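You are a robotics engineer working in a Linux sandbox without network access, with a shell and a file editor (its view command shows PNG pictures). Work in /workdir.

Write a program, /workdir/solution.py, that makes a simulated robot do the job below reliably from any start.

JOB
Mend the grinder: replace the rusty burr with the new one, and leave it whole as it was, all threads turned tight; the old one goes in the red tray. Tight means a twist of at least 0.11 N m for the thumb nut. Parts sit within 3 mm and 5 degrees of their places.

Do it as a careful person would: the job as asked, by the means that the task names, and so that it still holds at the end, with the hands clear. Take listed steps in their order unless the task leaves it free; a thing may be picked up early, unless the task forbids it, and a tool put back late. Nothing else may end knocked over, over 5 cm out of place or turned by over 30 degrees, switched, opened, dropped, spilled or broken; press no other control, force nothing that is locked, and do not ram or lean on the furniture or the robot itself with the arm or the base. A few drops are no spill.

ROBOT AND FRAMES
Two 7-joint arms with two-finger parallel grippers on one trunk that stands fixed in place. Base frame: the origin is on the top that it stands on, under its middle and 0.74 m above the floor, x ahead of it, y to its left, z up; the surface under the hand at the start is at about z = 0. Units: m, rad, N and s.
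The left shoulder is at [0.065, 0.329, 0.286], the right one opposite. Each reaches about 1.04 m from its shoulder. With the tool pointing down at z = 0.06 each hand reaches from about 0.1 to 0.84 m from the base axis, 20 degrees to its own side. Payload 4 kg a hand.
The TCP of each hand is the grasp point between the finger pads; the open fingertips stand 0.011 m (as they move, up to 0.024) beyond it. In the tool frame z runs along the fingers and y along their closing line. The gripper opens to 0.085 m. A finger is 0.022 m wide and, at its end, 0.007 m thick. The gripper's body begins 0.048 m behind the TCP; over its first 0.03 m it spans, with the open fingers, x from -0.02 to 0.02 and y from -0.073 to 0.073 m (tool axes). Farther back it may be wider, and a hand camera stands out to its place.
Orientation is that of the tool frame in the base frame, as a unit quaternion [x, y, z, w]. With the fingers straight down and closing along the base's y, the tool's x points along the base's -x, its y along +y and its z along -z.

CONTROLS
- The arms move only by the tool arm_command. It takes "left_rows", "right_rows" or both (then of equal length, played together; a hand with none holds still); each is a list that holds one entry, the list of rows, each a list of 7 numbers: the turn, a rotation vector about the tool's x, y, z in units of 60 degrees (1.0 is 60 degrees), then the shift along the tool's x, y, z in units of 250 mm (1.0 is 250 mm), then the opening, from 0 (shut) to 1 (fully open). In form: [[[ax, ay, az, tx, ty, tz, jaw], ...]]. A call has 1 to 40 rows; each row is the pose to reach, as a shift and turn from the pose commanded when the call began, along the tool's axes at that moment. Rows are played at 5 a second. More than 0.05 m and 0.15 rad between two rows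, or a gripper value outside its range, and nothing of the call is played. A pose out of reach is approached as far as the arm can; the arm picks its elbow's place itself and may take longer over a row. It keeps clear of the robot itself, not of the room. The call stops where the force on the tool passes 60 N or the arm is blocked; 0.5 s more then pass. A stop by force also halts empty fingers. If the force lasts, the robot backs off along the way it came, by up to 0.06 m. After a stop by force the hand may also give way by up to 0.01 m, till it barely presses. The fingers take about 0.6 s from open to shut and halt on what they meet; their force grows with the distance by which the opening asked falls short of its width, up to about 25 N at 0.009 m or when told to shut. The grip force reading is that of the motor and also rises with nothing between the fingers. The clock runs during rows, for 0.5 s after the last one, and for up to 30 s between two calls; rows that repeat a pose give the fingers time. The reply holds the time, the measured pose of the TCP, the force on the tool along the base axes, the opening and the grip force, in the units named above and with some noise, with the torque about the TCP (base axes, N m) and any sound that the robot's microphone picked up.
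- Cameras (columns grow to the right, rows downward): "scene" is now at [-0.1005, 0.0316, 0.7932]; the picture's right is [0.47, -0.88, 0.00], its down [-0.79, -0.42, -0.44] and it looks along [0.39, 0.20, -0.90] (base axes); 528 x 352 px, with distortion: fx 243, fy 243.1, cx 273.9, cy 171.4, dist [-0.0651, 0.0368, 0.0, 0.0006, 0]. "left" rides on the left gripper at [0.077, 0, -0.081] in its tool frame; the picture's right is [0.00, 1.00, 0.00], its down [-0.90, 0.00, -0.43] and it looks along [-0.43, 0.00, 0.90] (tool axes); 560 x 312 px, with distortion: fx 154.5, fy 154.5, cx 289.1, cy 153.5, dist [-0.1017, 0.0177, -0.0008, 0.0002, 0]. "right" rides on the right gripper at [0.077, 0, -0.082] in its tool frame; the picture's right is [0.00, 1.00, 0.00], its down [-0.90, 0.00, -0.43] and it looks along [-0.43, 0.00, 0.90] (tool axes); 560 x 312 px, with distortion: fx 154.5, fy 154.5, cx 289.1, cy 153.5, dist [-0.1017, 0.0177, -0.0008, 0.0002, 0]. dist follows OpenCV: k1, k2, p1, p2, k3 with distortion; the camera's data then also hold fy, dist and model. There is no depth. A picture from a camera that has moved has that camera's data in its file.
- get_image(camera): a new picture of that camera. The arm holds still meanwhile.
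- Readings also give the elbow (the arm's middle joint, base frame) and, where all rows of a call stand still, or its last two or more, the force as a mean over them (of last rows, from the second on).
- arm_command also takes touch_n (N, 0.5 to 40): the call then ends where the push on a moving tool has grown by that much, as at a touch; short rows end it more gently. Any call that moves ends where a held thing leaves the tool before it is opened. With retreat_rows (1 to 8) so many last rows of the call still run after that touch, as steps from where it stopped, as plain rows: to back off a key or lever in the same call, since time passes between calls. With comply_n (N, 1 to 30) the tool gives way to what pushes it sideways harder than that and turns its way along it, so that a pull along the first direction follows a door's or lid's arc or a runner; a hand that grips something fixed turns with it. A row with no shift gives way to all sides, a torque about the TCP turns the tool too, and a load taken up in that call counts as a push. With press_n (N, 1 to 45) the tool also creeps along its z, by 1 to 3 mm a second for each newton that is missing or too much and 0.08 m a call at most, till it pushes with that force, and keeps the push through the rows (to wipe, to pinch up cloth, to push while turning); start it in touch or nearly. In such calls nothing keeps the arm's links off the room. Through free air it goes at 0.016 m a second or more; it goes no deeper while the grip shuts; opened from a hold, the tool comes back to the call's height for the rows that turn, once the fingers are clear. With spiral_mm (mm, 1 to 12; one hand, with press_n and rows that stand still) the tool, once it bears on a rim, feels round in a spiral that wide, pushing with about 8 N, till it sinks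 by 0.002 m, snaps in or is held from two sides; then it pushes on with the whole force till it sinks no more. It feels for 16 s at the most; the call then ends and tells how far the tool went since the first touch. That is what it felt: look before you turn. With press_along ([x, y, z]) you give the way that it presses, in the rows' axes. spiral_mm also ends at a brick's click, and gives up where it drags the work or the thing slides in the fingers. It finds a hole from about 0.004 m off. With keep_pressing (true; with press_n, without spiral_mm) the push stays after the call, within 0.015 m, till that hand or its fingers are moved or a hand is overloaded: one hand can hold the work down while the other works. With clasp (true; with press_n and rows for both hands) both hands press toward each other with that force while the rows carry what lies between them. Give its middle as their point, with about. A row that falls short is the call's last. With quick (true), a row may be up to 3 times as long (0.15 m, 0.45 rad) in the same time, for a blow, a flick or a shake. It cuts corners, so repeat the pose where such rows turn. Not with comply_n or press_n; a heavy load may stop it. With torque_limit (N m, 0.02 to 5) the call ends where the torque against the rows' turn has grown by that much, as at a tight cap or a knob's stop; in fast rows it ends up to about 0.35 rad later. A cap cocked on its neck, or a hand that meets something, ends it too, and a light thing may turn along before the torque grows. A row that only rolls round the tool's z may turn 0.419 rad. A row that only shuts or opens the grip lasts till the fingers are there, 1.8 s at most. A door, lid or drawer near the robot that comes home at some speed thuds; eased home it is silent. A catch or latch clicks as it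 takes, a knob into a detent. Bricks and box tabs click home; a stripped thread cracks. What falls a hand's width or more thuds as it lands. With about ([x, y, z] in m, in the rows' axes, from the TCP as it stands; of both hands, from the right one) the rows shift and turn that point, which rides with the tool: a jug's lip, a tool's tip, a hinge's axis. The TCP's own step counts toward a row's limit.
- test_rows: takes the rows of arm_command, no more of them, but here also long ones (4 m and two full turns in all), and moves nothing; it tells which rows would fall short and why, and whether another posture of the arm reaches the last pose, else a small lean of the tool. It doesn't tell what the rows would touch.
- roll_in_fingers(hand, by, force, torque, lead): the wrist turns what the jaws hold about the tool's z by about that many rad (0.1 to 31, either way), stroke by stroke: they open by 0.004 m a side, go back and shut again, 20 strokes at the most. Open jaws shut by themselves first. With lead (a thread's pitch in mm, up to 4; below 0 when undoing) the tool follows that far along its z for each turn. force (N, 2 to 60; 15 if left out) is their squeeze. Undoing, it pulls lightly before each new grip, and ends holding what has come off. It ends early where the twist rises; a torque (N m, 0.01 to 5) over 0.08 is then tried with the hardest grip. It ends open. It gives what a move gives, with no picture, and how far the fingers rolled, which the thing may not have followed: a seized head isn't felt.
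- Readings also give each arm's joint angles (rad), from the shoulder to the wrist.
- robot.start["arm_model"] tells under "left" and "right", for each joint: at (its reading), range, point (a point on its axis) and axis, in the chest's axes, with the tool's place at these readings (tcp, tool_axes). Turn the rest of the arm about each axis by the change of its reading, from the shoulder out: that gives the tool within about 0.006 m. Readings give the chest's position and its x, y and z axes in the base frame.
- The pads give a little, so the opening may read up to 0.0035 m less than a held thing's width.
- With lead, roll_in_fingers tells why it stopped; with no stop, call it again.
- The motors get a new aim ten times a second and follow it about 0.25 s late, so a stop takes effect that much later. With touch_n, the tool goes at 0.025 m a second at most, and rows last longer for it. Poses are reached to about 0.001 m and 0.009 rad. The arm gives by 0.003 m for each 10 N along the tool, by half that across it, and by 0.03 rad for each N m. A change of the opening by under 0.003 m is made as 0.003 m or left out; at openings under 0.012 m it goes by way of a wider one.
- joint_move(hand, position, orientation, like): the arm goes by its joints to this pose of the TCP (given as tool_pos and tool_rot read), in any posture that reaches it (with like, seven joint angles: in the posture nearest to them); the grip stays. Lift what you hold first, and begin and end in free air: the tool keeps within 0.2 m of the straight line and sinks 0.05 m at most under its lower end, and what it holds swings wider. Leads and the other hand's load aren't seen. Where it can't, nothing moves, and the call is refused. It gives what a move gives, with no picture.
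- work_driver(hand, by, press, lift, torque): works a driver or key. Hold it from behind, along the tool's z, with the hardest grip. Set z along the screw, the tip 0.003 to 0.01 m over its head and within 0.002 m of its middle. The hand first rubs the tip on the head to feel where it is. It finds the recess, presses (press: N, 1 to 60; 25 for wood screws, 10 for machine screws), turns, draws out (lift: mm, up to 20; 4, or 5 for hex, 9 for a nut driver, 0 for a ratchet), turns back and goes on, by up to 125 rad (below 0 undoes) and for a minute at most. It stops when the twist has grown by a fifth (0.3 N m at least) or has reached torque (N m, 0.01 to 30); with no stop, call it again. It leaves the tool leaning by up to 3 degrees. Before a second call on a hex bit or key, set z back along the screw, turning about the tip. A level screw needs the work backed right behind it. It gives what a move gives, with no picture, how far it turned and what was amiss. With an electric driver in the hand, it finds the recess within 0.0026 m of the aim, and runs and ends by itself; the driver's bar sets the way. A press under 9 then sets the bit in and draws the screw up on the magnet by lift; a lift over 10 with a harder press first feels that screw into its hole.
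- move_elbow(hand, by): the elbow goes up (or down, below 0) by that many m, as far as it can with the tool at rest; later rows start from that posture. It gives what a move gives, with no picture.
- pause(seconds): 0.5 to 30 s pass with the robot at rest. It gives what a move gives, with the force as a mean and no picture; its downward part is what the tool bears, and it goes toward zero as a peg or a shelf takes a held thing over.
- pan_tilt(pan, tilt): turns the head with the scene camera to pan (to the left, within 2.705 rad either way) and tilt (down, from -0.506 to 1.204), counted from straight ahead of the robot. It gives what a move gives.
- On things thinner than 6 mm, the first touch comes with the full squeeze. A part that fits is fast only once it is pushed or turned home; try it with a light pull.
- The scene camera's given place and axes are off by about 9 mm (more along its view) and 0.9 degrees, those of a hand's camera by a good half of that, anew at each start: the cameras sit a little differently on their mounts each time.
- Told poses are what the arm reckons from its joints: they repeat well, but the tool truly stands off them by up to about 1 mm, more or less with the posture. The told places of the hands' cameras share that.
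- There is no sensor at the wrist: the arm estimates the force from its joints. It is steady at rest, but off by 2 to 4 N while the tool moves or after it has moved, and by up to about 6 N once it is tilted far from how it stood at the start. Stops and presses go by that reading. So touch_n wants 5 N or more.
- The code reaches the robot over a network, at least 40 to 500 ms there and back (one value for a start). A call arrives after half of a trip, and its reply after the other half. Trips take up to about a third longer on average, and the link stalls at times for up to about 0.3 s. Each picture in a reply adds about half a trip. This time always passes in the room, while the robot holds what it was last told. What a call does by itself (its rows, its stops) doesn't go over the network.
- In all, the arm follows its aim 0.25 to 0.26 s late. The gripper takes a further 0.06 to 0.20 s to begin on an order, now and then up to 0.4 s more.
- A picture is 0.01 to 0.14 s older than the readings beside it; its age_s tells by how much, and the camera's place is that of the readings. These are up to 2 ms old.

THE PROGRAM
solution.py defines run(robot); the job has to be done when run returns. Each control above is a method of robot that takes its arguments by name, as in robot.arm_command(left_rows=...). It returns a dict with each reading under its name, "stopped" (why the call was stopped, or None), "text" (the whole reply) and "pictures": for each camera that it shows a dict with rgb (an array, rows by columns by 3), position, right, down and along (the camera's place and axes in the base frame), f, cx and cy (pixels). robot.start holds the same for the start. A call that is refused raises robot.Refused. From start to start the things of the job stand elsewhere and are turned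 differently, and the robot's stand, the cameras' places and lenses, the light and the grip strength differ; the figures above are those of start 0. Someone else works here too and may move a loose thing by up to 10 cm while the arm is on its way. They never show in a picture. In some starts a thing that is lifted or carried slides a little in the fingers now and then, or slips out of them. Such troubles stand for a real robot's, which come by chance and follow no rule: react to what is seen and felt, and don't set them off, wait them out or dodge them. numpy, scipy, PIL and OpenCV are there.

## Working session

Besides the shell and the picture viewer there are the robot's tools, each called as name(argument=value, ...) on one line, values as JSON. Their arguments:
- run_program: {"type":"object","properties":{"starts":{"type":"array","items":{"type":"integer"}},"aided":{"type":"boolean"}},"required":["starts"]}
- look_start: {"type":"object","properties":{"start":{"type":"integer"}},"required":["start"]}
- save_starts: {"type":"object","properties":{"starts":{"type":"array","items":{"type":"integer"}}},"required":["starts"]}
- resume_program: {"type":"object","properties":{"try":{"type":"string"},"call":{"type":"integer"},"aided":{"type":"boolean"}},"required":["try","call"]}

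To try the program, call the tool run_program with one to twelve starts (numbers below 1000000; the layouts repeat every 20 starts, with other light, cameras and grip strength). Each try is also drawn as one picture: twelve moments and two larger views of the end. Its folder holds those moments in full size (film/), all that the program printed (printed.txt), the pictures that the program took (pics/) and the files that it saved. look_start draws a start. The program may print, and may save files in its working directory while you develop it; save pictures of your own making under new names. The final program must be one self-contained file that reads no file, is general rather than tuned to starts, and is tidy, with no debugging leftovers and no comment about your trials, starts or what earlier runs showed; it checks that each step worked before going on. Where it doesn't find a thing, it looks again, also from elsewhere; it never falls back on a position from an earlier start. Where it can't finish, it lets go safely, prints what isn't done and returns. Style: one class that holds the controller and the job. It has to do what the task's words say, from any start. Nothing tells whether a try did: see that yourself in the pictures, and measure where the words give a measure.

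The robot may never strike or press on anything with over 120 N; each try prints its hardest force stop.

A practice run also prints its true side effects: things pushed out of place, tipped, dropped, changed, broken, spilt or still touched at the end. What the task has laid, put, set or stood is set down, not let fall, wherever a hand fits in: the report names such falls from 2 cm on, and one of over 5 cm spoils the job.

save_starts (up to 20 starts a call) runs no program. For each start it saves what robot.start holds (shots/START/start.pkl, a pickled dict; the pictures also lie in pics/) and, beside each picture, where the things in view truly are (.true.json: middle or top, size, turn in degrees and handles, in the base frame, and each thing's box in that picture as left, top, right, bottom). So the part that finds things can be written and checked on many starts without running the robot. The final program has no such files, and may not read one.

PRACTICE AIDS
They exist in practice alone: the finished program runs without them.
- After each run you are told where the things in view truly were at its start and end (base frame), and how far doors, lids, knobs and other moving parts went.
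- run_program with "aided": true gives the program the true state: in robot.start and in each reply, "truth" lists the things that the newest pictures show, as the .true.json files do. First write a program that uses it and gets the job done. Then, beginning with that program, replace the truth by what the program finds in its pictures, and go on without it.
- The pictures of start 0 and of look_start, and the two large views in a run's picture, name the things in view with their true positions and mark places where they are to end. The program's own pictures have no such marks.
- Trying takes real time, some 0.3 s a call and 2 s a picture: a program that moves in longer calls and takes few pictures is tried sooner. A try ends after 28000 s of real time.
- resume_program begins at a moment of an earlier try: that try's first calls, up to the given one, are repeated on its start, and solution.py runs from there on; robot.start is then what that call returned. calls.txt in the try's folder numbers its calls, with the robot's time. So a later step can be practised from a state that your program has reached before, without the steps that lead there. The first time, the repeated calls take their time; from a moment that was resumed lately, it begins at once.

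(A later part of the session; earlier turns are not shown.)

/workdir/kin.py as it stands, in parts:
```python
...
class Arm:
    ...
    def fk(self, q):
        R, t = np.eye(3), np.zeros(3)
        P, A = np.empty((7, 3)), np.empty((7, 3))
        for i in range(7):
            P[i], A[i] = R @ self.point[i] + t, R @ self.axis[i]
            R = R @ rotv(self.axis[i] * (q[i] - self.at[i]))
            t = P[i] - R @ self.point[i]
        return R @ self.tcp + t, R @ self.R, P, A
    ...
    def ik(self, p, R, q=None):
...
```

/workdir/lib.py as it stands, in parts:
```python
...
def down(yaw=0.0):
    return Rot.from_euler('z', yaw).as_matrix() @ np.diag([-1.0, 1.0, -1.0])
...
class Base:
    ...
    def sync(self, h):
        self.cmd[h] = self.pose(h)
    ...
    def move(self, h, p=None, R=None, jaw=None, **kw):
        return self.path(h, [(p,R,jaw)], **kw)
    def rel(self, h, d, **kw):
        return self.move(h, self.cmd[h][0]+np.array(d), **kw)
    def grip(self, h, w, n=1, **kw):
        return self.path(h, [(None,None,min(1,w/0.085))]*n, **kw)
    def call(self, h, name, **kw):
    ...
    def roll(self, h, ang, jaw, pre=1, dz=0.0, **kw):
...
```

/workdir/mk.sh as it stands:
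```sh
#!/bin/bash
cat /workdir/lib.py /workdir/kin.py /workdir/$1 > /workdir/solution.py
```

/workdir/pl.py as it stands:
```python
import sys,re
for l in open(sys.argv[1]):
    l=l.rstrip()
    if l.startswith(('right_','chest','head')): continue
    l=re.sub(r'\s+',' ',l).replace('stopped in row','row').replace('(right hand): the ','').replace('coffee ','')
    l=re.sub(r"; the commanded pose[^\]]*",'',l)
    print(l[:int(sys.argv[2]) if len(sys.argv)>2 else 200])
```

```bash
cd /workdir && python3 pl.py runs/016_start25/printed.txt 190 | sed -n 12,140p
```

```text
 r t 31.2 [0.2153, -0.0012, 0.2296] yaw 124.9 e [-0.7 -0.2 -0.4] F [0.8, 0.7, -0.3] T [-0.12, 0.06, 0.1] gap 0.0404 0.1
jm roll r t 33.1 [0.2158, -0.0006, 0.2098] yaw 113.4 e [-0.2 0.4 -0.2] F [0.9, 1.2, 1.5] T [-0.26, 0.04, 0.04] gap 0.0404 0.0 [1.14, 0.25, 0.012, 1.909, 0.002, 0.986, -2.29]
 r t 34.1 [0.2163, -0.0012, 0.1901] yaw 113.4 e [ 0.3 -0.2 0.1] F [-0.1, 0.0, 0.4] T [-0.28, -0.13, 0.04] gap 0.0404 0.1
 r t 35.0 [0.2154, -0.0006, 0.1748] yaw 113.4 e [-0.6 0.4 -0.2] F [0.1, -0.1, 0.4] T [-0.11, 0.05, 0.06] gap 0.0404 0.0
roll j7 -2.68 r t 36.4 [0.2163, -0.0008, 0.1746] yaw 81.7 e [ 0.3 0.2 -0.4] F [-0.1, 0.9, 0.8] T [-0.22, -0.07, -0.02] gap 0.0376 0.0 [1.438, 0.305, 0.398, 1.988, -0.152, 0.871, -2.676]
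 r t 37.8 [0.2164, -0.0009, 0.1745] yaw 81.9 e [ 0.4 0.1 -0.5] F [0.4, 1.4, 0.6] T [-0.27, -0.14, -0.01] gap 0.0268 27.0
roll j7 -2.63 r t 38.7 [0.2164, -0.001, 0.1745] yaw 84.7 e [ 0.4 0. -0.5] F [1.5, 1.6, 0.3] T [-0.2, -0.24, -0.07] gap 0.0268 26.7 [1.428, 0.305, 0.384, 1.988, -0.147, 0.871, -2.628]
pause r t 40.0 [0.2164, -0.001, 0.1745] yaw 84.7 e [ 0.4 0. -0.5] F [1.5, 1.7, 0.4] T [-0.19, -0.23, -0.07] gap 0.0268 26.4
roll j7 -2.58 r t 40.9 [0.2164, -0.001, 0.1745] yaw 87.7 e [ 0.4 0. -0.5] F [2.1, 1.2, -0.7] T [-0.13, -0.11, 0.0] gap 0.0268 26.6 [1.417, 0.304, 0.372, 1.99, -0.143, 0.869, -2.581]
pause r t 42.1 [0.2164, -0.001, 0.1745] yaw 87.9 e [ 0.4 0. -0.5] F [2.4, 1.1, -0.9] T [-0.11, -0.12, 0.01] gap 0.0268 27.0
roll j7 -2.54 r t 43.1 [0.2164, -0.001, 0.1745] yaw 90.2 e [ 0.4 0. -0.5] F [3.3, 1.2, 0.8] T [-0.18, -0.06, 0.07] gap 0.0268 27.1 [1.41, 0.302, 0.361, 1.99, -0.138, 0.867, -2.541]
pause r t 44.4 [0.2164, -0.001, 0.1745] yaw 90.2 e [ 0.4 0. -0.5] F [3.6, 1.1, 0.8] T [-0.19, -0.07, 0.1] gap 0.0268 27.1
roll j7 -2.49 r t 45.4 [0.2164, -0.001, 0.1745] yaw 93.2 e [ 0.4 0. -0.5] F [2.6, 1.2, 0.6] T [-0.16, -0.08, 0.08] gap 0.0268 26.9 [1.4, 0.302, 0.349, 1.99, -0.134, 0.867, -2.494]
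pause r t 46.6 [0.2164, -0.001, 0.1745] yaw 93.4 e [ 0.4 0. -0.5] F [2.2, 1.2, 0.5] T [-0.12, -0.11, 0.08] gap 0.0268 27.2
roll j7 1.84 r t 52.2 [0.216, -0.0011, 0.1753] yaw 54.4 e [ 0. -0.1 -0.6] F [-1.0, 0.3, -0.8] T [-0.04, -0.03, 0.01] gap 0.0268 27.1 [0.274, 1.077, -1.738, 1.946, 1.052, 1.532, 1.838]
 T grinder [0.216, -0.001, 0.079] -63.0 0 [0.0, 0.159]
 T thumb nut [0.216, -0.001, 0.158] -89.0 0 [0.149, 0.168]
retighten
roll j7 -1.06 r t 57.9 [0.2148, -0.0009, 0.1737] yaw 133.3 e [-1.2 0.1 -1.3] F [-1.6, -2.1, 0.9] T [0.01, -0.04, -0.08] gap 0.026 27.1 [2.084, 0.726, 1.524, 2.011, -0.787, 1.215, -1.058]
 T grinder [0.214, 0.0, 0.079] -62.0 0 [0.0, 0.159]
 T thumb nut [0.214, 0.0, 0.158] -2.0 0 [0.148, 0.167]
roll j7 -1.18 r t 59.2 [0.2147, -0.001, 0.1737] yaw 126.4 e [-1.3 0. -1.3] F [-1.9, -3.1, 0.1] T [0.0, -0.01, 0.03] gap 0.026 26.6 [2.084, 0.724, 1.524, 2.011, -0.787, 1.215, -1.176]
pause r t 60.4 [0.2147, -0.001, 0.1737] yaw 126.4 e [-1.3 0. -1.3] F [-1.7, -3.2, 0.2] T [0.02, 0.03, 0.01] gap 0.026 27.0
roll j7 -1.29 r t 61.5 [0.2146, -0.001, 0.1737] yaw 119.7 e [-1.4 0. -1.3] F [-2.5, -2.5, 1.1] T [-0.14, -0.09, 0.08] gap 0.026 27.2 [2.082, 0.726, 1.524, 2.009, -0.787, 1.216, -1.293]
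pause r t 62.8 [0.2145, -0.001, 0.1736] yaw 119.5 e [-1.5 0. -1.4] F [-2.5, -2.3, 0.8] T [-0.18, -0.08, 0.07] gap 0.026 26.6
roll j7 -1.41 r t 63.8 [0.2144, -0.0011, 0.1736] yaw 112.8 e [-1.6 -0.1 -1.4] F [-1.3, -1.7, -0.5] T [-0.14, 0.2, 0.17] gap 0.026 26.8 [2.082, 0.73, 1.525, 2.009, -0.789, 1.22, -1.412]
pause r t 65.0 [0.2144, -0.0011, 0.1736] yaw 112.8 e [-1.6 -0.1 -1.4] F [-1.3, -1.6, -0.5] T [-0.14, 0.18, 0.16] gap 0.026 27.0
roll j7 -1.53 r t 66.0 [0.2143, -0.0011, 0.1736] yaw 105.9 e [-1.7 -0.1 -1.4] F [-0.3, -0.9, 0.3] T [-0.24, 0.18, 0.04] gap 0.026 26.6 [2.082, 0.731, 1.529, 2.009, -0.791, 1.223, -1.531]
pause r t 67.3 [0.2143, -0.0011, 0.1736] yaw 105.9 e [-1.7 -0.1 -1.4] F [-0.2, -1.0, 0.2] T [-0.23, 0.19, 0.03] gap 0.026 26.8
roll j7 -1.65 r t 68.3 [0.2143, -0.0011, 0.1736] yaw 99.1 e [-1.7 -0.1 -1.4] F [-2.7, -1.6, 1.9] T [-0.15, -0.03, 0.06] gap 0.026 26.6 [2.082, 0.731, 1.527, 2.009, -0.791, 1.223, -1.649]
pause r t 69.5 [0.2143, -0.0011, 0.1736] yaw 99.1 e [-1.7 -0.1 -1.4] F [-1.9, -2.4, 2.0] T [-0.07, 0.06, 0.03] gap 0.026 26.7
roll j7 -1.77 r t 70.5 [0.2143, -0.001, 0.1737] yaw 92.1 e [-1.7 0. -1.3] F [-2.2, -2.7, 0.9] T [0.02, 0.09, 0.1] gap 0.026 26.8 [2.08, 0.733, 1.527, 2.007, -0.791, 1.227, -1.77]
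pause r t 71.8 [0.2143, -0.001, 0.1737] yaw 92.1 e [-1.7 0. -1.3] F [-2.1, -2.8, 0.9] T [0.04, 0.08, 0.08] gap 0.026 26.9
roll j7 -1.91 r t 72.7 [0.2142, -0.001, 0.1737] yaw 85.2 e [-1.8 0. -1.3] F [-0.7, -2.2, 1.8] T [0.02, 0.25, 0.09] gap 0.026 27.0 [2.077, 0.714, 1.506, 2.007, -0.775, 1.208, -1.911]
pause r t 74.0 [0.2142, -0.001, 0.1736] yaw 85.2 e [-1.8 0. -1.4] F [-0.8, -2.4, 1.8] T [0.03, 0.28, 0.06] gap 0.026 26.9
roll j7 -2.00 r t 75.0 [0.214, -0.001, 0.1736] yaw 78.6 e [-2. 0. -1.4] F [-2.5, -2.0, 0.0] T [-0.16, -0.04, 0.06] gap 0.026 26.6 [2.084, 0.735, 1.532, 2.009, -0.794, 1.225, -2.005]
pause r t 76.2 [0.2142, -0.0009, 0.1737] yaw 78.4 e [-1.8 0.1 -1.3] F [-2.9, -2.2, 0.2] T [-0.1, -0.06, 0.03] gap 0.026 26.9
roll j7 -2.15 r t 77.2 [0.2142, -0.0007, 0.1737] yaw 71.4 e [-1.8 0.3 -1.3] F [-1.9, -0.9, 0.2] T [-0.36, 0.15, 0.01] gap 0.026 27.1 [2.077, 0.716, 1.508, 2.005, -0.777, 1.211, -2.149]
pause r t 78.4 [0.2142, -0.0007, 0.1737] yaw 71.4 e [-1.8 0.3 -1.3] F [-1.8, -1.0, 0.3] T [-0.37, 0.14, -0.02] gap 0.026 26.7
 T grinder [0.214, 0.0, 0.08] -62.0 0 [0.0, 0.159]
 T mill crank [0.235, -0.037, 0.153] -62.0 0 [0.136, 0.17]
 T thumb nut [0.214, 0.0, 0.158] -64.0 0 [0.148, 0.167]
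 r t 80.0 [0.2157, -0.0005, 0.1755] yaw 71.7 e [-0.3 0.5 0.5] F [1.5, 0.9, 0.5] T [-0.2, 0.16, -0.09] gap 0.0384 0.0
 r t 80.9 [0.2153, -0.001, 0.1999] yaw 71.7 e [-0.7 0. -0.1] F [1.1, 0.2, 0.3] T [-0.14, 0.12, -0.18] gap 0.0384 0.1
jm roll r t 85.8 [0.2164, -0.0008, 0.2003] yaw 113.4 e [0.4 0.2 0.3] F [0.0, 0.5, 0.5] T [-0.3, -0.05, -0.03] gap 0.0384 0.0 [1.122, 0.264, 0.002, 1.925, -0.005, 0.956, -2.279]
 r t 86.8 [0.2164, -0.0011, 0.1898] yaw 113.4 e [ 0.4 -0.1 -0.2] F [0.1, -0.4, 0.1] T [-0.06, 0.01, 0.15] gap 0.0384 0.0
 r t 87.7 [0.2157, -0.001, 0.1749] yaw 113.5 e [-0.3 0. -0.1] F [0.8, 0.0, 0.2] T [-0.07, 0.18, 0.22] gap 0.0384 0.1
roll j7 -2.68 r t 89.0 [0.2158, -0.0006, 0.1755] yaw 81.7 e [-0.2 0.4 0.5] F [1.1, -1.1, 0.1] T [0.05, 0.11, 0.07] gap 0.0384 0.0 [1.44, 0.305, 0.398, 1.984, -0.15, 0.878, -2.679]
 r t 90.4 [0.2142, -0.0003, 0.1753] yaw 82.1 e [-1.8 0.7 0.3] F [-1.7, 0.3, 0.7] T [-0.02, 0.11, -0.01] gap 0.0268 26.4
roll j7 1.84 r t 96.1 [0.214, -0.0002, 0.1761] yaw 54.3 e [-2. 0.8 0.2] F [-3.2, 2.1, 1.3] T [0.0, 0.13, 0.01] gap 0.0268 26.8 [0.274, 1.075, -1.74, 1.944, 1.047, 1.529, 1.838]
roll j7 -1.99 r t 102.1 [0.2152, -0.0003, 0.1763] yaw 82.0 e [-0.8 0.7 0.4] F [-0.2, -0.2, 0.4] T [-0.02, -0.1, 0.04] gap 0.038 0.0 [2.08, 0.7, 1.496, 2.0, -0.756, 1.199, -1.99]
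 r t 103.5 [0.2141, -0.0001, 0.1764] yaw 82.1 e [-1.9 0.9 0.5] F [-2.3, 0.2, 1.7] T [0.04, 0.04, 0.03] gap 0.0268 26.9
roll j7 1.93 r t 108.9 [0.2144, 0.0001, 0.177] yaw 54.5 e [-1.6 1.1 0.2] F [-3.4, 2.5, 0.5] T [-0.34, 0.07, 0.17] gap 0.0264 26.5 [0.253, 0.96, -1.632, 1.943, 0.976, 1.403, 1.927]
roll j7 -1.95 r t 114.9 [0.2156, -0.0012, 0.1769] yaw 81.7 e [-0.4 -0.2 0.1] F [1.5, -0.5, 0.7] T [0.01, 0.17, 0.17] gap 0.0384 0.0 [2.089, 0.742, 1.55, 2.004, -0.794, 1.239, -1.946]
 r t 116.1 [0.2143, -0.0006, 0.177] yaw 81.9 e [-1.7 0.4 0.2] F [-1.3, 0.0, 1.4] T [-0.01, 0.11, 0.17] gap 0.026 27.0
roll j7 1.93 r t 121.4 [0.2141, -0.0002, 0.1778] yaw 54.7 e [-1.9 0.8 0.1] F [-4.4, -0.1, 0.5] T [-0.16, 0.08, -0.03] gap 0.026 27.0 [0.253, 0.96, -1.635, 1.944, 0.976, 1.407, 1.929]
roll j7 -1.95 r t 127.9 [0.2154, -0.0008, 0.1776] yaw 81.8 e [-0.6 0.2 -0.1] F [-0.8, -0.7, 1.3] T [0.09, -0.15, 0.04] gap 0.0384 0.0 [2.086, 0.737, 1.546, 2.0, -0.791, 1.243, -1.948]
 r t 129.2 [0.2143, -0.0004, 0.1777] yaw 82.0 e [-1.7 0.6 -0. ] F [-3.4, 0.3, 1.0] T [-0.04, -0.06, 0.02] gap 0.0264 26.4
roll j7 1.93 r t 134.5 [0.2142, -0.0003, 0.1786] yaw 54.6 e [-1.8 0.7 -0. ] F [-4.1, -0.6, 0.6] T [-0.01, 0.07, 0.1] gap 0.026 27.1 [0.251, 0.96, -1.635, 1.939, 0.97, 1.408, 1.932]
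roll j7 -1.96 r t 141.0 [0.2153, -0.0005, 0.1789] yaw 81.7 e [-0.7 0.5 0.3] F [-0.2, 0.5, 1.6] T [-0.26, -0.06, 0.03] gap 0.0384 0.0 [2.093, 0.735, 1.548, 1.998, -0.784, 1.239, -1.957]
 r t 142.3 [0.2144, -0.0007, 0.1789] yaw 82.1 e [-1.6 0.3 0.3] F [-2.7, -0.2, 1.5] T [-0.17, -0.08, 0.05] gap 0.0264 26.7
roll j7 1.93 r t 147.7 [0.2143, -0.0003, 0.1797] yaw 54.6 e [-1.7 0.7 0.2] F [-5.5, 0.2, 0.6] T [-0.07, 0.04, 0.07] gap 0.026 26.5 [0.251, 0.958, -1.637, 1.939, 0.969, 1.408, 1.932]
roll j7 -2.00 r t 154.1 [0.216, -0.0005, 0.1796] yaw 81.8 e [0. 0.5 0.1] F [0.4, -0.1, 0.3] T [-0.18, 0.0, 0.07] gap 0.0384 0.1 [2.084, 0.686, 1.496, 1.997, -0.744, 1.196, -2.002]
 r t 155.5 [0.2146, -0.0002, 0.1797] yaw 82.0 e [-1.4 0.8 0.2] F [-1.2, 1.1, 0.1] T [-0.24, 0.27, 0.07] gap 0.0264 26.0
roll j7 2.00 r t 160.9 [0.2143, -0.0002, 0.1809] yaw 54.6 e [-1.7 0.8 0.5] F [-3.9, 1.3, 0.8] T [0.02, 0.25, 0.03] gap 0.026 27.0 [0.243, 0.869, -1.555, 1.941, 0.908, 1.319, 2.004]
 r t 161.9 [0.2145, -0.0003, 0.181] yaw 54.6 e [-1.5 0.7 -1.9] F [-3.4, 2.4, -3.6] T [0.03, 0.27, 0.06] gap 0.026 26.8
 T grinder [0.215, 0.0, 0.079] -62.0 0 [0.0, 0.159]
 T thumb nut [0.215, 0.0, 0.163] 130.0 0 [0.154, 0.173]
 r t 163.2 [0.2144, -0.0003, 0.1809] yaw 54.6 e [-1.6 0.7 0.5] F [-4.1, 1.2, 0.8] T [0.04, 0.28, 0.06] gap 0.026 27.1
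roll j7 -1.95 r t 169.3 [0.2152, -0.0008, 0.1803] yaw 81.7 e [-0.8 0.2 -0.1] F [0.6, 0.9, 0.9] T [-0.22, 0.03, 0.1] gap 0.0384 0.2 [2.094, 0.745, 1.564, 1.995, -0.789, 1.255, -1.948]
 r t 170.4 [0.2146, -0.0002, 0.1809] yaw 81.9 e [-1.4 0.8 0.5] F [-1.7, 1.9, 2.5] T [-0.24, 0.16, 0.11] gap 0.0264 26.2
roll j7 1.88 r t 175.7 [0.2148, -0.0005, 0.1822] yaw 54.7 e [-1.2 0.5 0.9] F [-3.8, -0.1, 0.5] T [-0.06, 0.09, 0.05] gap 0.026 27.2 [0.262, 1.033, -1.717, 1.934, 1.016, 1.499, 1.878]
 r t 176.7 [0.2153, -0.0002, 0.1845] yaw 54.7 e [-0.7 0.8 0.7] F [-1.8, -0.2, 0.4] T [-0.11, 0.12, -0.05] gap 0.026 27.3
 T grinder [0.215, 0.0, 0.079] -62.0 0 [0.0, 0.159]
 T thumb nut [0.216, 0.0, 0.167] 101.0 0 [0.158, 0.177]
 r t 178.2 [0.2152, -0.0011, 0.2239] yaw 54.4 e [-0.8 -0.1 0.1] F [1.5, 0.4, -0.5] T [-0.06, 0.26, 0.0] gap 0.026 27.2
 T grinder [0.215, 0.0, 0.079] -62.0 0 [0.0, 0.159]
 T mill crank [0.235, -0.039, 0.149] -62.0 8 [0.124, 0.173]
 T thumb nut [0.216, -0.001, 0.206] 101.0 0 [0.197, 0.216]
 r t 180.9 [0.216, 0.1692, 0.22] yaw -0.1 e [0. 0.2 0. ] F [0.4, -0.6, 0.1] T [-0.02, -0.07, 0.08] gap 0.026 26.4
jm roll r t 185.2 [0.2161, 0.1693, 0.1993] yaw 0.1 e [ 0.1 0.3 -0.7] F [-0.3, 0.1, -0.8] T [-0.22, -0.09, 0.04] gap 0.026 27.1 [1.225, 0.595, -0.063, 1.389, 0.035, 1.159, 1.85]
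 r t 187.0 [0.2161, 0.1695, 0.0331] yaw 0.1 e [ 0.1 0.5 -0.9] F [0.0, -0.4, -0.6] T [-0.02, -0.08, 0.08] gap 0.026 27.1
 r t 188.4 [0.2158, 0.1689, 0.0271] yaw 0.1 e [-0.2 -0.1 5.1] F [0.3, -0.4, 1.0] T [-0.06, -0.08, 0.1] gap 0.026 26.9 STOP ["row 1 force on the tool changed by as much as was asked]
 r t 189.6 [0.2158, 0.1689, 0.027] yaw 0.1 e [ 0. 0. -0.1] F [0.2, -0.1, 0.9] T [-0.05, -0.08, 0.11] gap 0.0404 0.0
 r t 190.8 [0.2157, 0.1684, 0.0971] yaw -0.0 e [-0.1 -0.5 0. ] F [-0.1, 2.1, 0.4] T [-0.43, 0.07, 0.12] gap 0.0404 0.1
 T thumb nut [0.216, 0.169, 0.01] 46.0 0 [0.0, 0.019]
 r t 192.3 [0.293, 0.1689, 0.1007] yaw 0.1 e [0. 0.1 0.7] F [0.1, 0.6, 1.0] T [-0.11, -0.08, 0.1] gap 0.0404 0.1
 T thumb nut [0.216, 0.169, 0.01] 46.0 0 [0.0, 0.019]
 r t 194.0 [0.2924, 0.1688, 0.2211] yaw 0.1 e [-0.6 -0. 1.1] F [0.5, -0.1, 0.1] T [-0.14, 0.0, 0.09] gap 0.0404 0.1
 r t 196.6 [0.2487, -0.0696, 0.2158] yaw -63.2 e [-2.3 0. 0.8] F [0.6, 0.1, -0.7] T [-0.15, 0.12, 0.02] gap 0.0404 0.0
 T mill crank [0.235, -0.039, 0.149] -62.0 8 [0.124, 0.173]
 r t 198.9 [0.2158, -0.0015, 0.216] yaw -63.1 e [-0.2 -0.5 1. ] F [1.3, -0.4, 0.0] T [0.0, 0.24, 0.05] gap 0.0404 0.1
 r t 199.8 [0.215, -0.0017, 0.1808] yaw -63.0 e [-1. -0.7 0.8] F [-1.0, 1.6, 0.7] T [-0.16, -0.12, 0.12] gap 0.0404 0.2
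 r t 201.5 [0.2166, 0.0004, 0.1621] yaw -63.1 e [0.6 1.4 0.1] F [0.2, -0.4, 0.2] T [-0.05, -0.06, 0.21] gap 0.0404 0.1
 r t 202.9 [0.2151, -0.0001, 0.162] yaw -62.9 e [-0.9 0.9 0. ] F [-1.3, -1.0, 0.8] T [0.0, 0.17, 0.22] gap 0.0232 26.4
 r t 204.1 [0.216, -0.0001, 0.1779] yaw -63.1 e [ 0. 0.9 -0.1] F [-0.6, 0.6, -1.1] T [-0.26, -0.06, 0.06] gap 0.0232 26.4
 r t 205.2 [0.2156, 0.0005, 0.2184] yaw -63.1 e [-0.4 1.5 0.4] F [-0.2, 0.8, -0.1] T [-0.15, 0.05, 0.0] gap 0.0232 27.0
 r t 207.2 [0.3657, -0.06, 0.2205] yaw -63.1 e [-0.3 1. 0.5] F [0.0, 0.1, 0.2] T [-0.09, -0.11, 0.09] gap 0.0232 26.5
 r t 208.9 [0.3661, -0.0609, 0.0501] yaw -63.1 e [0.1 0.1 0.1] F [0.5, 0.8, 0.2] T [-0.17, -0.03, 0.2] gap 0.0232 26.3
 r t 211.1 [0.3665, -0.0606, 0.0242] yaw -63.1 e [0.5 0.4 4.2] F [-0.1, 0.9, 1.8] T [-0.26, 0.01, 0.1] gap 0.0232 27.3 STOP ["row 1 force on the tool changed by as much as was asked]
 T mill crank [0.386, -0.098, 0.017] -62.0 0 [0.0, 0.034]
 r t 212.8 [0.3665, -0.0603, 0.0242] yaw -63.1 e [0. 0.3 0. ] F [0.1, 1.2, 1.2] T [-0.27, 0.01, 0.09] gap 0.0404 0.0
 r t 214.2 [0.3667, -0.0611, 0.0941] yaw -63.1 e [ 0.2 -0.5 -0.1] F [-0.4, 0.3, -0.2] T [-0.04, -0.2, 0.06] gap 0.0404 0.0
 r t 215.4 [0.4005, -0.13, 0.1098] yaw -63.1 e [-0.5 -0.4 -0.2] F [0.0, 1.3, 0.0] T [-0.23, 0.03, 0.06] gap 0.0404 0.0
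 T mill crank [0.386, -0.098, 0.017] -62.0 0 [0.0, 0.034]
 r t 217.9 [0.3661, -0.0606, 0.0699] yaw -62.3 e [ 0.1 -0.1 -0.1] F [-0.2, 0.5, 0.7] T [-0.25, -0.08, 0.15] gap 0.0404 0.2
 r t 219.6 [0.3661, -0.0603, 0.0453] yaw -62.2 e [0.1 0.2 0.3] F [-0.3, 1.1, 1.6] T [-0.35, -0.22, 0.18] gap 0.0404 0.0
 r t 220.6 [0.3652, -0.0603, 0.0257] yaw -62.2 e [-0.8 0.2 -0.5] F [1.1, 1.2, 1.7] T [-0.25, 0.16, 0.14] gap 0.0404 0.0
 r t 221.9 [0.3655, -0.0607, 0.0257] yaw -62.2 e [-0.5 -0.2 -0.5] F [1.3, 1.1, 1.9] T [-0.23, 0.16, 0.16] gap 0.0232 26.9
 r t 224.8 [0.3654, -0.0604, 0.2138] yaw -62.2 e [-0.6 0.1 -1.2] F [0.1, -0.2, -1.0] T [-0.06, -0.09, 0.16] gap 0.0232 27.0
 r t 226.2 [0.2505, -0.0702, 0.2143] yaw -62.9 e [-0.5 -0.6 -0.7] F [-0.3, 0.2, 0.3] T [-0.08, -0.14, -0.08] gap 0.0232 27.1
 T mill crank [0.27, -0.108, 0.205] -62.0 0 [0.188, 0.222]
 r t 227.9 [0.2164, -0.0002, 0.2035] yaw -59.3 e [-0.6 -0.2 -1.5] F [1.4, -0.2, 0.7] T [0.17, 0.1, 0.03] gap 0.0232 27.1
 r t 229.6 [0.2166, 0.0002, 0.1917] yaw -59.3 e [-0.4 0.2 -0.3] F [-0.1, 0.1, -0.7] T [-0.13, -0.01, 0.1] gap 0.0232 27.0
 r t 231.5 [0.2162, -0.0005, 0.1707] yaw -59.3 e [-0.8 -0.5 11.7] F [0.0, 0.2, 1.5] T [-0.05, 0.21, 0.17] gap 0.0232 27.3 STOP ["row 1 force on the tool changed by as much as was asked]
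spiral r t 234.6 [0.215, -0.0005, 0.1617] yaw -59.3 e [-0.8 -0.5 11.7] F [-0.5, 1.6, 1.9] T [-0.15, -0.06, 0.16] gap 0.0232 26.9 STOP ['the right tool went since the first touch: [-0.0012, -
row 2 (right hand): it sank and bears again, or is held from two sides]']
 T grinder [0.215, 0.0, 0.079] -62.0 0 [0.0, 0.159]
 T mill crank [0.237, -0.037, 0.153] -59.0 0 [0.136, 0.17]
 r t 236.4 [0.215, -0.0005, 0.1616] yaw -59.3 e [ 0. 0. -0.1] F [-0.2, 1.1, 1.3] T [-0.18, -0.07, 0.16] gap 0.0404 0.1
 r t 237.7 [0.2146, -0.0004, 0.2203] yaw -59.3 e [-0.4 0.1 0.3] F [-0.1, 1.4, 1.1] T [-0.31, -0.08, 0.08] gap 0.0404 0.0
 T grinder [0.215, 0.0, 0.079] -62.0 0 [0.0, 0.159]
 T mill crank [0.236, -0.039, 0.149] -62.0 8 [0.124, 0.173]
 r t 240.6 [0.2929, 0.1685, 0.2195] yaw -0.3 e [-0.1 -0.3 -0.5] F [0.5, 0.1, 1.2] T [-0.12, 0.01, 0.02] gap 0.0404 0.1
 r t 241.9 [0.2936, 0.1695, 0.1002] yaw -0.5 e [0.6 0.7 0.2] F [0.7, 1.5, 1.7] T [-0.41, -0.01, 0.19] gap 0.0404 0.2
 T thumb nut [0.216, 0.169, 0.01] 46.0 0 [0.0, 0.019]
 r t 243.7 [0.2166, 0.1694, 0.0704] yaw -0.5 e [0.6 0.4 0.4] F [-0.5, 0.0, 0.3] T [0.05, -0.16, 0.14] gap 0.0404 0.1
 r t 244.7 [0.2162, 0.1687, 0.0453] yaw -0.5 e [ 0.2 -0.3 0.3] F [0.5, 0.1, 0.1] T [-0.18, -0.02, 0.05] gap 0.0404 0.1
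 r t 245.6 [0.2163, 0.1702, 0.0267] yaw -0.5 e [ 0.3 1.2 -0.3] F [0.9, 0.7, 0.3] T [-0.12, 0.07, 0.2] gap 0.0404 0.1
```

```bash
cd /workdir && cat > e11.py <<'EOF'

def run(robot):
    b = Base(robot)
    h='right'
    T={t['name']:t for t in robot.start['truth']}
    g = np.array(T['coffee grinder']['centre'])*[1,1,0]
    var = 0 if abs(g[0]-0.249)<0.002 else (1 if abs(g[0]-0.348)<0.002 else (2 if abs(g[0]-0.216)<0.002 else 3))
    Z=lambda z: np.array([0,0,z])
    A=Arm(robot.start,'right'); L=Arm(robot.start,'left')
    def jm(p,R): b.jm(h,p,R,like=[float(x) for x in A.ik(p,R)])
    def truth():
        r=robot.get_image(camera=h); o={t['name']:t for t in r['truth']}
        print('   T',[(n[-5:],o[n]['centre'],o[n]['yaw']) for n in ('thumb nut','coffee grinder','mill crank') if n in o]); return o
    def fine(p,R=None,**kw):
        R0=b.cmd[h][1]; b.sync(h); b.cmd[h]=(b.cmd[h][0],R0)
        return b.move(h,p,R,**kw)
    q=np.array(robot.start['left_joint angles']); q[[1,3,4,5]]=[0,0.6,0,1.2]
    p,R,_,_=L.fk(q); b.jm('left',p,R,like=[float(x) for x in q])
    az=math.atan2(g[1]+0.329,g[0]-0.065); Y=lambda j: az-math.pi+j
    b.move(h,g+Z(0.32),down(0),0.04/0.085)
    jm(g+Z(0.3),down(Y(1.5)))
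    b.move(h,g+Z(0.22)); g=np.array(truth()['thumb nut']['centre'])*[1,1,0]
    b.move(h,g+Z(0.19)); fine(g+Z(0.175),touch_n=6)
    b.grip(h,0); b.roll(h,1.0,0,pre=0); truth()
    if var==0:
        b.roll(h,-0.4,0,pre=0)
        for k in range(26):
            b.roll(h,-0.1,0,pre=0); truth()
            if 'crack' in b.last['text']: break
            if k%3==2: b.grip(h,0.038); b.grip(h,0)
    else:
        for tq in ((0.08,0.11,0.13,0.16,0.2,0.25,0.3,0.4,0.5),(0.16,0.16,0.16,0.16,0.16,0.2,0.2,0.2),(0.13,0.13,0.13,0.2,0.2,0.3,0.3,0.6))[var-1]:
            b.call(h,'roll_in_fingers',hand=h,by=2.0,torque=tq,lead=1.0,force=25); print('  tq',tq,b.last['text'].split('head pan')[-1][20:400].replace('\n',' | ')); truth()
            if 'crack' in b.last['text']: break
    b.grip(h,0.038); b.rel(h,Z(0.08))
EOF
./mk.sh e11.py
```

```text
(no output)
```

run_program(starts=[2,10,25,13], aided=true)

```text
start 2: the program ran to its end; ended at 73 s after 81 calls; force stops 0; side effects: none; picture: runs/017_start2/film.png
truly, at the start (base frame, m): coffee grinder middle [0.249, -0.029, 0.079], turned -113.0 degrees; grounds drawer middle [0.23, -0.021, 0.031], turned -113.0 degrees; new burr middle [0.325, -0.266, 0.022], turned -6.0 degrees; mill hopper middle [0.249, -0.029, 0.097], turned -113.0 degrees; hopper cover middle [0.249, -0.029, 0.125], turned -113.0 degrees; mill crank middle [0.232, -0.068, 0.153], turned -113.0 degrees; thumb nut middle [0.249, -0.029, 0.157], turned -113.0 degrees; scrap tray top [0.33, 0.306, 0.004], turned -112.0 degrees; mill leaflet middle [0.581, 0.087, 0.133], turned -91.0 degrees; spares tray middle [0.325, -0.266, 0.006], turned -96.0 degrees; red tray middle [0.33, 0.306, 0.013], turned -112.0 degrees
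truly, at the end (base frame, m): coffee grinder middle [0.249, -0.029, 0.079], turned -113.0 degrees; grounds drawer middle [0.23, -0.021, 0.031], turned -113.0 degrees; new burr middle [0.325, -0.266, 0.022], turned -6.0 degrees; mill hopper middle [0.249, -0.029, 0.097], turned -113.0 degrees; hopper cover middle [0.249, -0.029, 0.124], turned -113.0 degrees; mill crank middle [0.231, -0.067, 0.153], turned -116.0 degrees; thumb nut middle [0.249, -0.029, 0.157], turned -176.0 degrees; scrap tray top [0.33, 0.306, 0.004], turned -112.0 degrees; spares tray middle [0.325, -0.266, 0.006], turned -96.0 degrees; mill leaflet middle [0.581, 0.087, 0.133], turned -91.0 degrees; red tray middle [0.33, 0.306, 0.013], turned -112.0 degrees
9, -0.029, 0.157], -172.0), ('inder', [0.249, -0.029, 0.079], -113.0), ('crank', [0.231, -0.068, 0.153], -115.0)]
 r t 60.2 [0.2488, -0.029, 0.1755] yaw -121.6 e [-0.2  0.   0.5] F [-1.7, -0.1, 1.9] T [-0.07, -0.28, 0.07] gap 0.0377 0.0   
 r t 61.3 [0.2488, -0.029, 0.1756] yaw -121.6 e [-0.2  0.   0.6] F [-1.5, -0.3, 2.0] T [-0.03, -0.24, 0.07] gap 0.0263 26.6   
roll j7 -0.09 r t 62.2 [0.2488, -0.029, 0.1756] yaw -126.9 e [-0.2  0.   0.6] F [-1.5, -1.3, 0.9] T [-0.06, -0.31, 0.27] gap 0.0259 26.5   [0.981, 0.281, -0.035, 2.002, 0.014, 0.855, -0.094]
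   T [('b nut', [0.249, -0.029, 0.157], -172.0), ('inder', [0.249, -0.029, 0.079], -113.0), ('crank', [0.231, -0.067, 0.153], -115.0)]
roll j7 -0.18 r t 63.5 [0.2489, -0.0289, 0.1755] yaw -132.2 e [-0.1  0.1  0.5] F [-1.2, 0.7, -0.2] T [-0.32, -0.35, 0.35] gap 0.0263 26.5   [0.993, 0.281, -0.017, 2.002, 0.007, 0.855, -0.182]
   T [('b nut', [0.249, -0.029, 0.157], -175.0), ('inder', [0.249, -0.029, 0.079], -113.0), ('crank', [0.231, -0.067, 0.153], -115.0)]
roll j7 -0.28 r t 64.8 [0.2488, -0.029, 0.1755] yaw -138.2 e [-0.2  0.   0.5] F [-0.2, -0.3, 0.5] T [-0.27, -0.3, 0.33] gap 0.0266 27.0   [1.011, 0.281, 0.003, 2.002, 0.002, 0.857, -0.279]
   T [('b nut', [0.249, -0.029, 0.157], -176.0), ('inder', [0.249, -0.029, 0.079], -113.0), ('crank', [0.231, -0.067, 0.153], -115.0)]
 r t 66.3 [0.2487, -0.029, 0.1754] yaw -138.9 e [-0.3  0.   0.4] F [-1.0, -0.2, 1.0] T [-0.23, -0.29, 0.03] gap 0.0381 0.0   
 r t 67.4 [0.2488, -0.0291, 0.1755] yaw -138.9 e [-0.2 -0.1  0.5] F [-0.9, -0.3, 1.0] T [-0.24, -0.28, 0.06] gap 0.0266 26.8   
roll j7 -0.37 r t 68.3 [0.2488, -0.029, 0.1754] yaw -143.8 e [-0.2  0.   0.4] F [-0.3, 0.6, 0.4] T [-0.3, -0.16, 0.24] gap 0.0266 26.6   [1.025, 0.279, 0.021, 2.004, -0.005, 0.855, -0.368]
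   T [('b nut', [0.249, -0.029, 0.157], -176.0), ('inder', [0.249, -0.029, 0.079], -113.0), ('crank', [0.231, -0.067, 0.153], -115.0)]
roll j7 -0.47 r t 69.6 [0.2488, -0.0291, 0.1754] yaw -149.7 e [-0.2 -0.1  0.4] F [-0.5, -0.1, -0.6] T [-0.2, -0.29, 0.22] gap 0.0266 27.0   [1.04, 0.279, 0.04, 2.004, -0.012, 0.857, -0.466]
   T [('b nut', [0.249, -0.029, 0.157], -176.0), ('inder', [0.249, -0.029, 0.079], -113.0), ('crank', [0.231, -0.067, 0.153], -116.0)]
 r t 71.2 [0.2487, -0.0291, 0.1753] yaw -150.3 e [-0.3 -0.1  0.3] F [-0.6, -0.7, -0.4] T [-0.11, -0.28, 0.04] gap 0.0381 0.1   
 r t 72.6 [0.2489, -0.0288, 0.2552] yaw -150.3 e [-0.1  0.2  0.2] F [-1.2, -1.3, 1.8] T [0.1, -0.11, 0.06] gap 0.0381 0.0

start 10: the program ran to its end; ended at 143 s after 30 calls; force stops 0; side effects: none; picture: runs/017_start10/film.png
truly, at the start (base frame, m): coffee grinder middle [0.348, -0.088, 0.079], turned -114.0 degrees; grounds drawer middle [0.329, -0.08, 0.031], turned -114.0 degrees; new burr middle [0.309, -0.305, 0.022], turned 23.0 degrees; mill hopper middle [0.348, -0.088, 0.097], turned -114.0 degrees; hopper cover middle [0.348, -0.088, 0.125], turned -114.0 degrees; mill crank middle [0.331, -0.127, 0.153], turned -114.0 degrees; thumb nut middle [0.348, -0.088, 0.157], turned -114.0 degrees; scrap tray top [0.326, 0.28, 0.004], turned -78.0 degrees; mill leaflet middle [0.608, -0.021, 0.133], turned -82.0 degrees; spares tray middle [0.309, -0.305, 0.006], turned -67.0 degrees; red tray middle [0.326, 0.28, 0.013], turned -78.0 degrees
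truly, at the end (base frame, m): coffee grinder middle [0.348, -0.089, 0.079], turned -115.0 degrees; grounds drawer middle [0.329, -0.08, 0.031], turned -115.0 degrees; new burr middle [0.309, -0.305, 0.022], turned 23.0 degrees; mill hopper middle [0.348, -0.089, 0.097], turned -115.0 degrees; hopper cover middle [0.348, -0.089, 0.124], turned -115.0 degrees; mill crank middle [0.329, -0.127, 0.153], turned -117.0 degrees; thumb nut middle [0.348, -0.089, 0.157], turned 151.0 degrees; scrap tray top [0.326, 0.28, 0.004], turned -78.0 degrees; mill leaflet middle [0.608, -0.021, 0.133], turned -82.0 degrees; spares tray middle [0.309, -0.305, 0.006], turned -67.0 degrees; red tray middle [0.326, 0.28, 0.013], turned -78.0 degrees
rokes: 2 | stopped: the twist at the wrist rose to the torque asked for
   T [('b nut', [0.348, -0.088, 0.157], -157.0), ('inder', [0.348, -0.088, 0.079], -114.0), ('crank', [0.33, -0.127, 0.153], -114.0)]
roll_in_fingers r t 95.3 [0.3467, -0.0887, 0.1754] yaw -96.3 e [ 0.   0.  -0.1] F [-0.7, -0.2, -0.3] T [-0.05, -0.11, 0.24] gap 0.0403 0.1 STOP ['fingers rolled: 0.035', 'strokes: 2', 'stopped: the twist at the wrist rose to the torque asked for'] [0.436, 0.346, -0.34, 1.932, 0.152, 0.888, 0.606]
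  tq 0.25 5] | fingers rolled: 0.035 | strokes: 2 | stopped: the twist at the wrist rose to the torque asked for
   T [('b nut', [0.348, -0.088, 0.157], -170.0), ('inder', [0.348, -0.088, 0.079], -114.0), ('crank', [0.33, -0.127, 0.153], -114.0)]
roll_in_fingers r t 108.0 [0.3469, -0.0888, 0.1751] yaw -102.7 e [ 0.2 -0.1 -0.3] F [0.3, -0.6, -0.5] T [-0.02, 0.05, 0.01] gap 0.0392 0.1 STOP ['fingers rolled: 0.017', 'strokes: 2', 'stopped: the twist at the wrist rose to the torque asked for'] [0.454, 0.344, -0.316, 1.932, 0.14, 0.888, 0.508]
  tq 0.3 5] | fingers rolled: 0.017 | strokes: 2 | stopped: the twist at the wrist rose to the torque asked for
   T [('b nut', [0.348, -0.088, 0.157], -178.0), ('inder', [0.348, -0.088, 0.079], -114.0), ('crank', [0.33, -0.127, 0.153], -114.0)]
roll_in_fingers r t 121.2 [0.347, -0.0885, 0.175] yaw -118.8 e [ 0.1  0.3 -0.1] F [-1.1, 0.3, 0.0] T [-0.12, -0.16, 0.32] gap 0.0392 0.0 STOP ['fingers rolled: 0.017', 'strokes: 2', 'stopped: the twist at the wrist rose to the torque asked for'] [0.501, 0.339, -0.255, 1.932, 0.112, 0.888, 0.257]
  tq 0.4 5] | fingers rolled: 0.017 | strokes: 2 | stopped: the twist at the wrist rose to the torque asked for
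   T [('b nut', [0.348, -0.088, 0.157], 166.0), ('inder', [0.348, -0.088, 0.079], -114.0), ('crank', [0.33, -0.127, 0.153], -114.0)]
roll_in_fingers r t 139.8 [0.3468, -0.0889, 0.1747] yaw 116.8 e [-0.2 -0.4 -0.3] F [-1.7, 1.0, 0.1] T [-0.2, -0.01, 0.09] gap 0.04 0.2  ['fingers rolled: 2.007', 'strokes: 3'] [0.812, 0.321, 0.147, 1.946, -0.058, 0.88, -1.738]
  tq 0.5 5] | fingers rolled: 2.007 | strokes: 3
   T [('b nut', [0.348, -0.089, 0.157], 151.0), ('inder', [0.348, -0.089, 0.079], -115.0), ('crank', [0.329, -0.127, 0.153], -117.0)]
 r t 141.7 [0.3468, -0.0889, 0.1746] yaw 116.8 e [ 0.   0.  -0.1] F [-1.8, 0.9, -0.1] T [-0.19, -0.04, 0.08] gap 0.0368 0.0   
 r t 142.9 [0.3464, -0.0889, 0.2547] yaw 116.8 e [-0.4  0.   0. ] F [-0.3, 0.0, -1.5] T [-0.09, 0.0, -0.07] gap 0.0368 0.2

start 25: the program ran to its end; ended at 113 s after 28 calls; force stops 0; side effects: none; picture: runs/017_start25/film.png
truly, at the start (base frame, m): coffee grinder middle [0.216, -0.001, 0.079], turned -63.0 degrees; grounds drawer middle [0.198, -0.01, 0.031], turned -63.0 degrees; new burr middle [0.245, -0.29, 0.022], turned 32.0 degrees; mill hopper middle [0.216, -0.001, 0.097], turned -63.0 degrees; hopper cover middle [0.216, -0.001, 0.125], turned -63.0 degrees; mill crank middle [0.235, -0.039, 0.153], turned -63.0 degrees; thumb nut middle [0.216, -0.001, 0.157], turned -63.0 degrees; scrap tray top [0.281, 0.295, 0.004], turned -66.0 degrees; mill leaflet middle [0.567, -0.054, 0.133], turned -102.0 degrees; spares tray middle [0.245, -0.29, 0.006], turned -58.0 degrees; red tray middle [0.281, 0.295, 0.013], turned -66.0 degrees
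truly, at the end (base frame, m): coffee grinder middle [0.216, -0.001, 0.079], turned -63.0 degrees; grounds drawer middle [0.198, -0.01, 0.031], turned -63.0 degrees; new burr middle [0.245, -0.29, 0.022], turned 32.0 degrees; mill hopper middle [0.216, -0.001, 0.097], turned -63.0 degrees; hopper cover middle [0.216, -0.001, 0.124], turned -63.0 degrees; mill crank middle [0.235, -0.038, 0.153], turned -63.0 degrees; thumb nut middle [0.216, -0.001, 0.157], turned -116.0 degrees; scrap tray top [0.281, 0.295, 0.004], turned -66.0 degrees; spares tray middle [0.245, -0.29, 0.006], turned -58.0 degrees; mill leaflet middle [0.567, -0.054, 0.133], turned -102.0 degrees; red tray middle [0.281, 0.295, 0.013], turned -66.0 degrees
 0.157], -105.0), ('inder', [0.216, -0.001, 0.079], -63.0), ('crank', [0.235, -0.039, 0.153], -63.0)]
roll_in_fingers r t 73.1 [0.2164, -0.0002, 0.1754] yaw -91.1 e [ 0.  -0.1 -0.1] F [0.0, 0.5, 0.5] T [-0.17, -0.14, 0.03] gap 0.0396 0.0 STOP ['fingers rolled: 0.017', 'strokes: 2', 'stopped: the twist at the wrist rose to the torque asked for'] [0.794, 0.337, -0.424, 1.96, 0.18, 0.881, 0.239]
  tq 0.16 4] | fingers rolled: 0.017 | strokes: 2 | stopped: the twist at the wrist rose to the torque asked for
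   T [('b nut', [0.216, -0.001, 0.157], -106.0), ('inder', [0.216, -0.001, 0.079], -63.0), ('crank', [0.235, -0.039, 0.153], -63.0)]
roll_in_fingers r t 85.4 [0.2165, -0.0002, 0.1753] yaw -93.4 e [ 0.1  0.  -0.1] F [1.5, -0.3, 0.4] T [0.12, 0.13, 0.04] gap 0.0396 0.0 STOP ['fingers rolled: 0.017', 'strokes: 2', 'stopped: the twist at the wrist rose to the torque asked for'] [0.799, 0.335, -0.417, 1.96, 0.175, 0.881, 0.202]
  tq 0.2 4] | fingers rolled: 0.017 | strokes: 2 | stopped: the twist at the wrist rose to the torque asked for
   T [('b nut', [0.216, -0.001, 0.157], -109.0), ('inder', [0.216, -0.001, 0.079], -63.0), ('crank', [0.235, -0.039, 0.153], -63.0)]
roll_in_fingers r t 97.7 [0.2165, -0.0001, 0.1752] yaw -96.2 e [ 0.   0.1 -0.1] F [1.1, 0.0, 1.2] T [-0.02, 0.09, 0.05] gap 0.0396 0.0 STOP ['fingers rolled: 0.035', 'strokes: 2', 'stopped: the twist at the wrist rose to the torque asked for'] [0.806, 0.335, -0.407, 1.96, 0.171, 0.88, 0.159]
  tq 0.2 4] | fingers rolled: 0.035 | strokes: 2 | stopped: the twist at the wrist rose to the torque asked for
   T [('b nut', [0.216, -0.001, 0.157], -112.0), ('inder', [0.216, -0.001, 0.079], -63.0), ('crank', [0.235, -0.039, 0.153], -63.0)]
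roll_in_fingers r t 110.3 [0.2165, 0.0001, 0.1752] yaw -100.2 e [0.  0.2 0. ] F [-0.1, 0.8, 1.3] T [-0.29, -0.09, 0.28] gap 0.0396 0.0 STOP ['fingers rolled: 0.017', 'strokes: 2', 'stopped: the twist at the wrist rose to the torque asked for'] [0.819, 0.333, -0.393, 1.96, 0.166, 0.88, 0.094]
  tq 0.2 4] | fingers rolled: 0.017 | strokes: 2 | stopped: the twist at the wrist rose to the torque asked for
   T [('b nut', [0.216, -0.001, 0.157], -116.0), ('inder', [0.216, -0.001, 0.079], -63.0), ('crank', [0.235, -0.038, 0.153], -63.0)]
 r t 111.7 [0.2165, 0.0001, 0.1752] yaw -100.2 e [0. 0. 0.] F [-0.1, 0.8, 1.2] T [-0.3, -0.1, 0.27] gap 0.0396 0.1   
 r t 112.9 [0.2161, -0.0007, 0.2553] yaw -100.2 e [-0.4 -0.8  0.1] F [0.7, 0.3, -0.4] T [-0.15, 0.01, 0.1] gap 0.0396 0.1

start 13: the program ran to its end; ended at 115 s after 28 calls; force stops 0; side effects: none; picture: runs/017_start13/film.png
truly, at the start (base frame, m): coffee grinder middle [0.252, -0.04, 0.079], turned -57.0 degrees; grounds drawer middle [0.235, -0.051, 0.031], turned -57.0 degrees; new burr middle [0.279, -0.286, 0.022], turned 23.0 degrees; mill hopper middle [0.252, -0.04, 0.097], turned -57.0 degrees; hopper cover middle [0.252, -0.04, 0.125], turned -57.0 degrees; mill crank middle [0.275, -0.076, 0.153], turned -57.0 degrees; thumb nut middle [0.252, -0.04, 0.157], turned -57.0 degrees; scrap tray top [0.289, 0.302, 0.004], turned -110.0 degrees; mill leaflet middle [0.5, 0.185, 0.133], turned -94.0 degrees; spares tray middle [0.279, -0.286, 0.006], turned -67.0 degrees; red tray middle [0.289, 0.302, 0.013], turned -110.0 degrees
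truly, at the end (base frame, m): coffee grinder middle [0.252, -0.04, 0.079], turned -57.0 degrees; grounds drawer middle [0.235, -0.051, 0.031], turned -57.0 degrees; new burr middle [0.279, -0.286, 0.022], turned 23.0 degrees; mill hopper middle [0.252, -0.04, 0.097], turned -57.0 degrees; hopper cover middle [0.252, -0.04, 0.124], turned -57.0 degrees; mill crank middle [0.274, -0.076, 0.153], turned -58.0 degrees; thumb nut middle [0.252, -0.04, 0.157], turned -146.0 degrees; scrap tray top [0.289, 0.302, 0.004], turned -110.0 degrees; spares tray middle [0.279, -0.286, 0.006], turned -67.0 degrees; mill leaflet middle [0.5, 0.185, 0.133], turned -94.0 degrees; red tray middle [0.289, 0.302, 0.013], turned -110.0 degrees
 | fingers rolled: 0.035 | strokes: 2 | stopped: the twist at the wrist rose to the torque asked for
   T [('b nut', [0.252, -0.04, 0.157], -92.0), ('inder', [0.252, -0.04, 0.079], -57.0), ('crank', [0.275, -0.075, 0.153], -57.0)]
roll_in_fingers r t 78.0 [0.2522, -0.0401, 0.1752] yaw -82.6 e [0.1 0.2 0.1] F [0.5, -1.1, 0.9] T [0.23, -0.01, -0.03] gap 0.0392 0.0 STOP ['fingers rolled: 0.035', 'strokes: 2', 'stopped: the twist at the wrist rose to the torque asked for'] [0.689, 0.293, -0.36, 2.011, 0.131, 0.86, 0.578]
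  tq 0.2 1] | fingers rolled: 0.035 | strokes: 2 | stopped: the twist at the wrist rose to the torque asked for
   T [('b nut', [0.252, -0.04, 0.157], -98.0), ('inder', [0.252, -0.04, 0.079], -57.0), ('crank', [0.275, -0.075, 0.153], -57.0)]
roll_in_fingers r t 90.5 [0.2523, -0.04, 0.1751] yaw -100.7 e [ 0.1  0.1 -0.1] F [1.1, -1.1, -0.1] T [0.23, 0.23, 0.01] gap 0.0392 0.1 STOP ['fingers rolled: 0.017', 'strokes: 2', 'stopped: the twist at the wrist rose to the torque asked for'] [0.74, 0.286, -0.297, 2.012, 0.106, 0.857, 0.288]
  tq 0.3 1] | fingers rolled: 0.017 | strokes: 2 | stopped: the twist at the wrist rose to the torque asked for
   T [('b nut', [0.252, -0.04, 0.157], -116.0), ('inder', [0.252, -0.04, 0.079], -57.0), ('crank', [0.275, -0.076, 0.153], -57.0)]
roll_in_fingers r t 102.6 [0.2523, -0.0398, 0.175] yaw -106.4 e [ 0.   0.2 -0.1] F [0.7, 0.2, -1.3] T [0.08, 0.12, -0.03] gap 0.0392 0.0 STOP ['fingers rolled: 0.017', 'strokes: 2', 'stopped: the twist at the wrist rose to the torque asked for'] [0.754, 0.286, -0.279, 2.014, 0.101, 0.855, 0.195]
  tq 0.3 1] | fingers rolled: 0.017 | strokes: 2 | stopped: the twist at the wrist rose to the torque asked for
   T [('b nut', [0.252, -0.04, 0.157], -121.0), ('inder', [0.252, -0.04, 0.079], -57.0), ('crank', [0.275, -0.076, 0.153], -57.0)]
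roll_in_fingers r t 112.7 [0.2527, -0.0402, 0.1744] yaw 139.0 e [ 0.4 -0.4 -0.6] F [2.3, -0.3, -0.4] T [0.07, 0.26, -0.05] gap 0.0392 0.0  ['fingers rolled: 2.007', 'strokes: 2'] [0.981, 0.269, 0.002, 2.025, -0.003, 0.848, -1.691]
  tq 0.6 1] | fingers rolled: 2.007 | strokes: 2
   T [('b nut', [0.252, -0.04, 0.157], -146.0), ('inder', [0.252, -0.04, 0.079], -57.0), ('crank', [0.274, -0.076, 0.153], -58.0)]
 r t 113.6 [0.2527, -0.0402, 0.1745] yaw 139.0 e [0.  0.  0.1] F [2.3, -0.3, -0.4] T [0.07, 0.27, -0.05] gap 0.0392 0.2   
 r t 114.9 [0.2519, -0.041, 0.2551] yaw 139.0 e [-0.8 -0.8  0.7] F [1.9, 0.6, -0.1] T [-0.08, 0.2, -0.09] gap 0.0392 0.0
```

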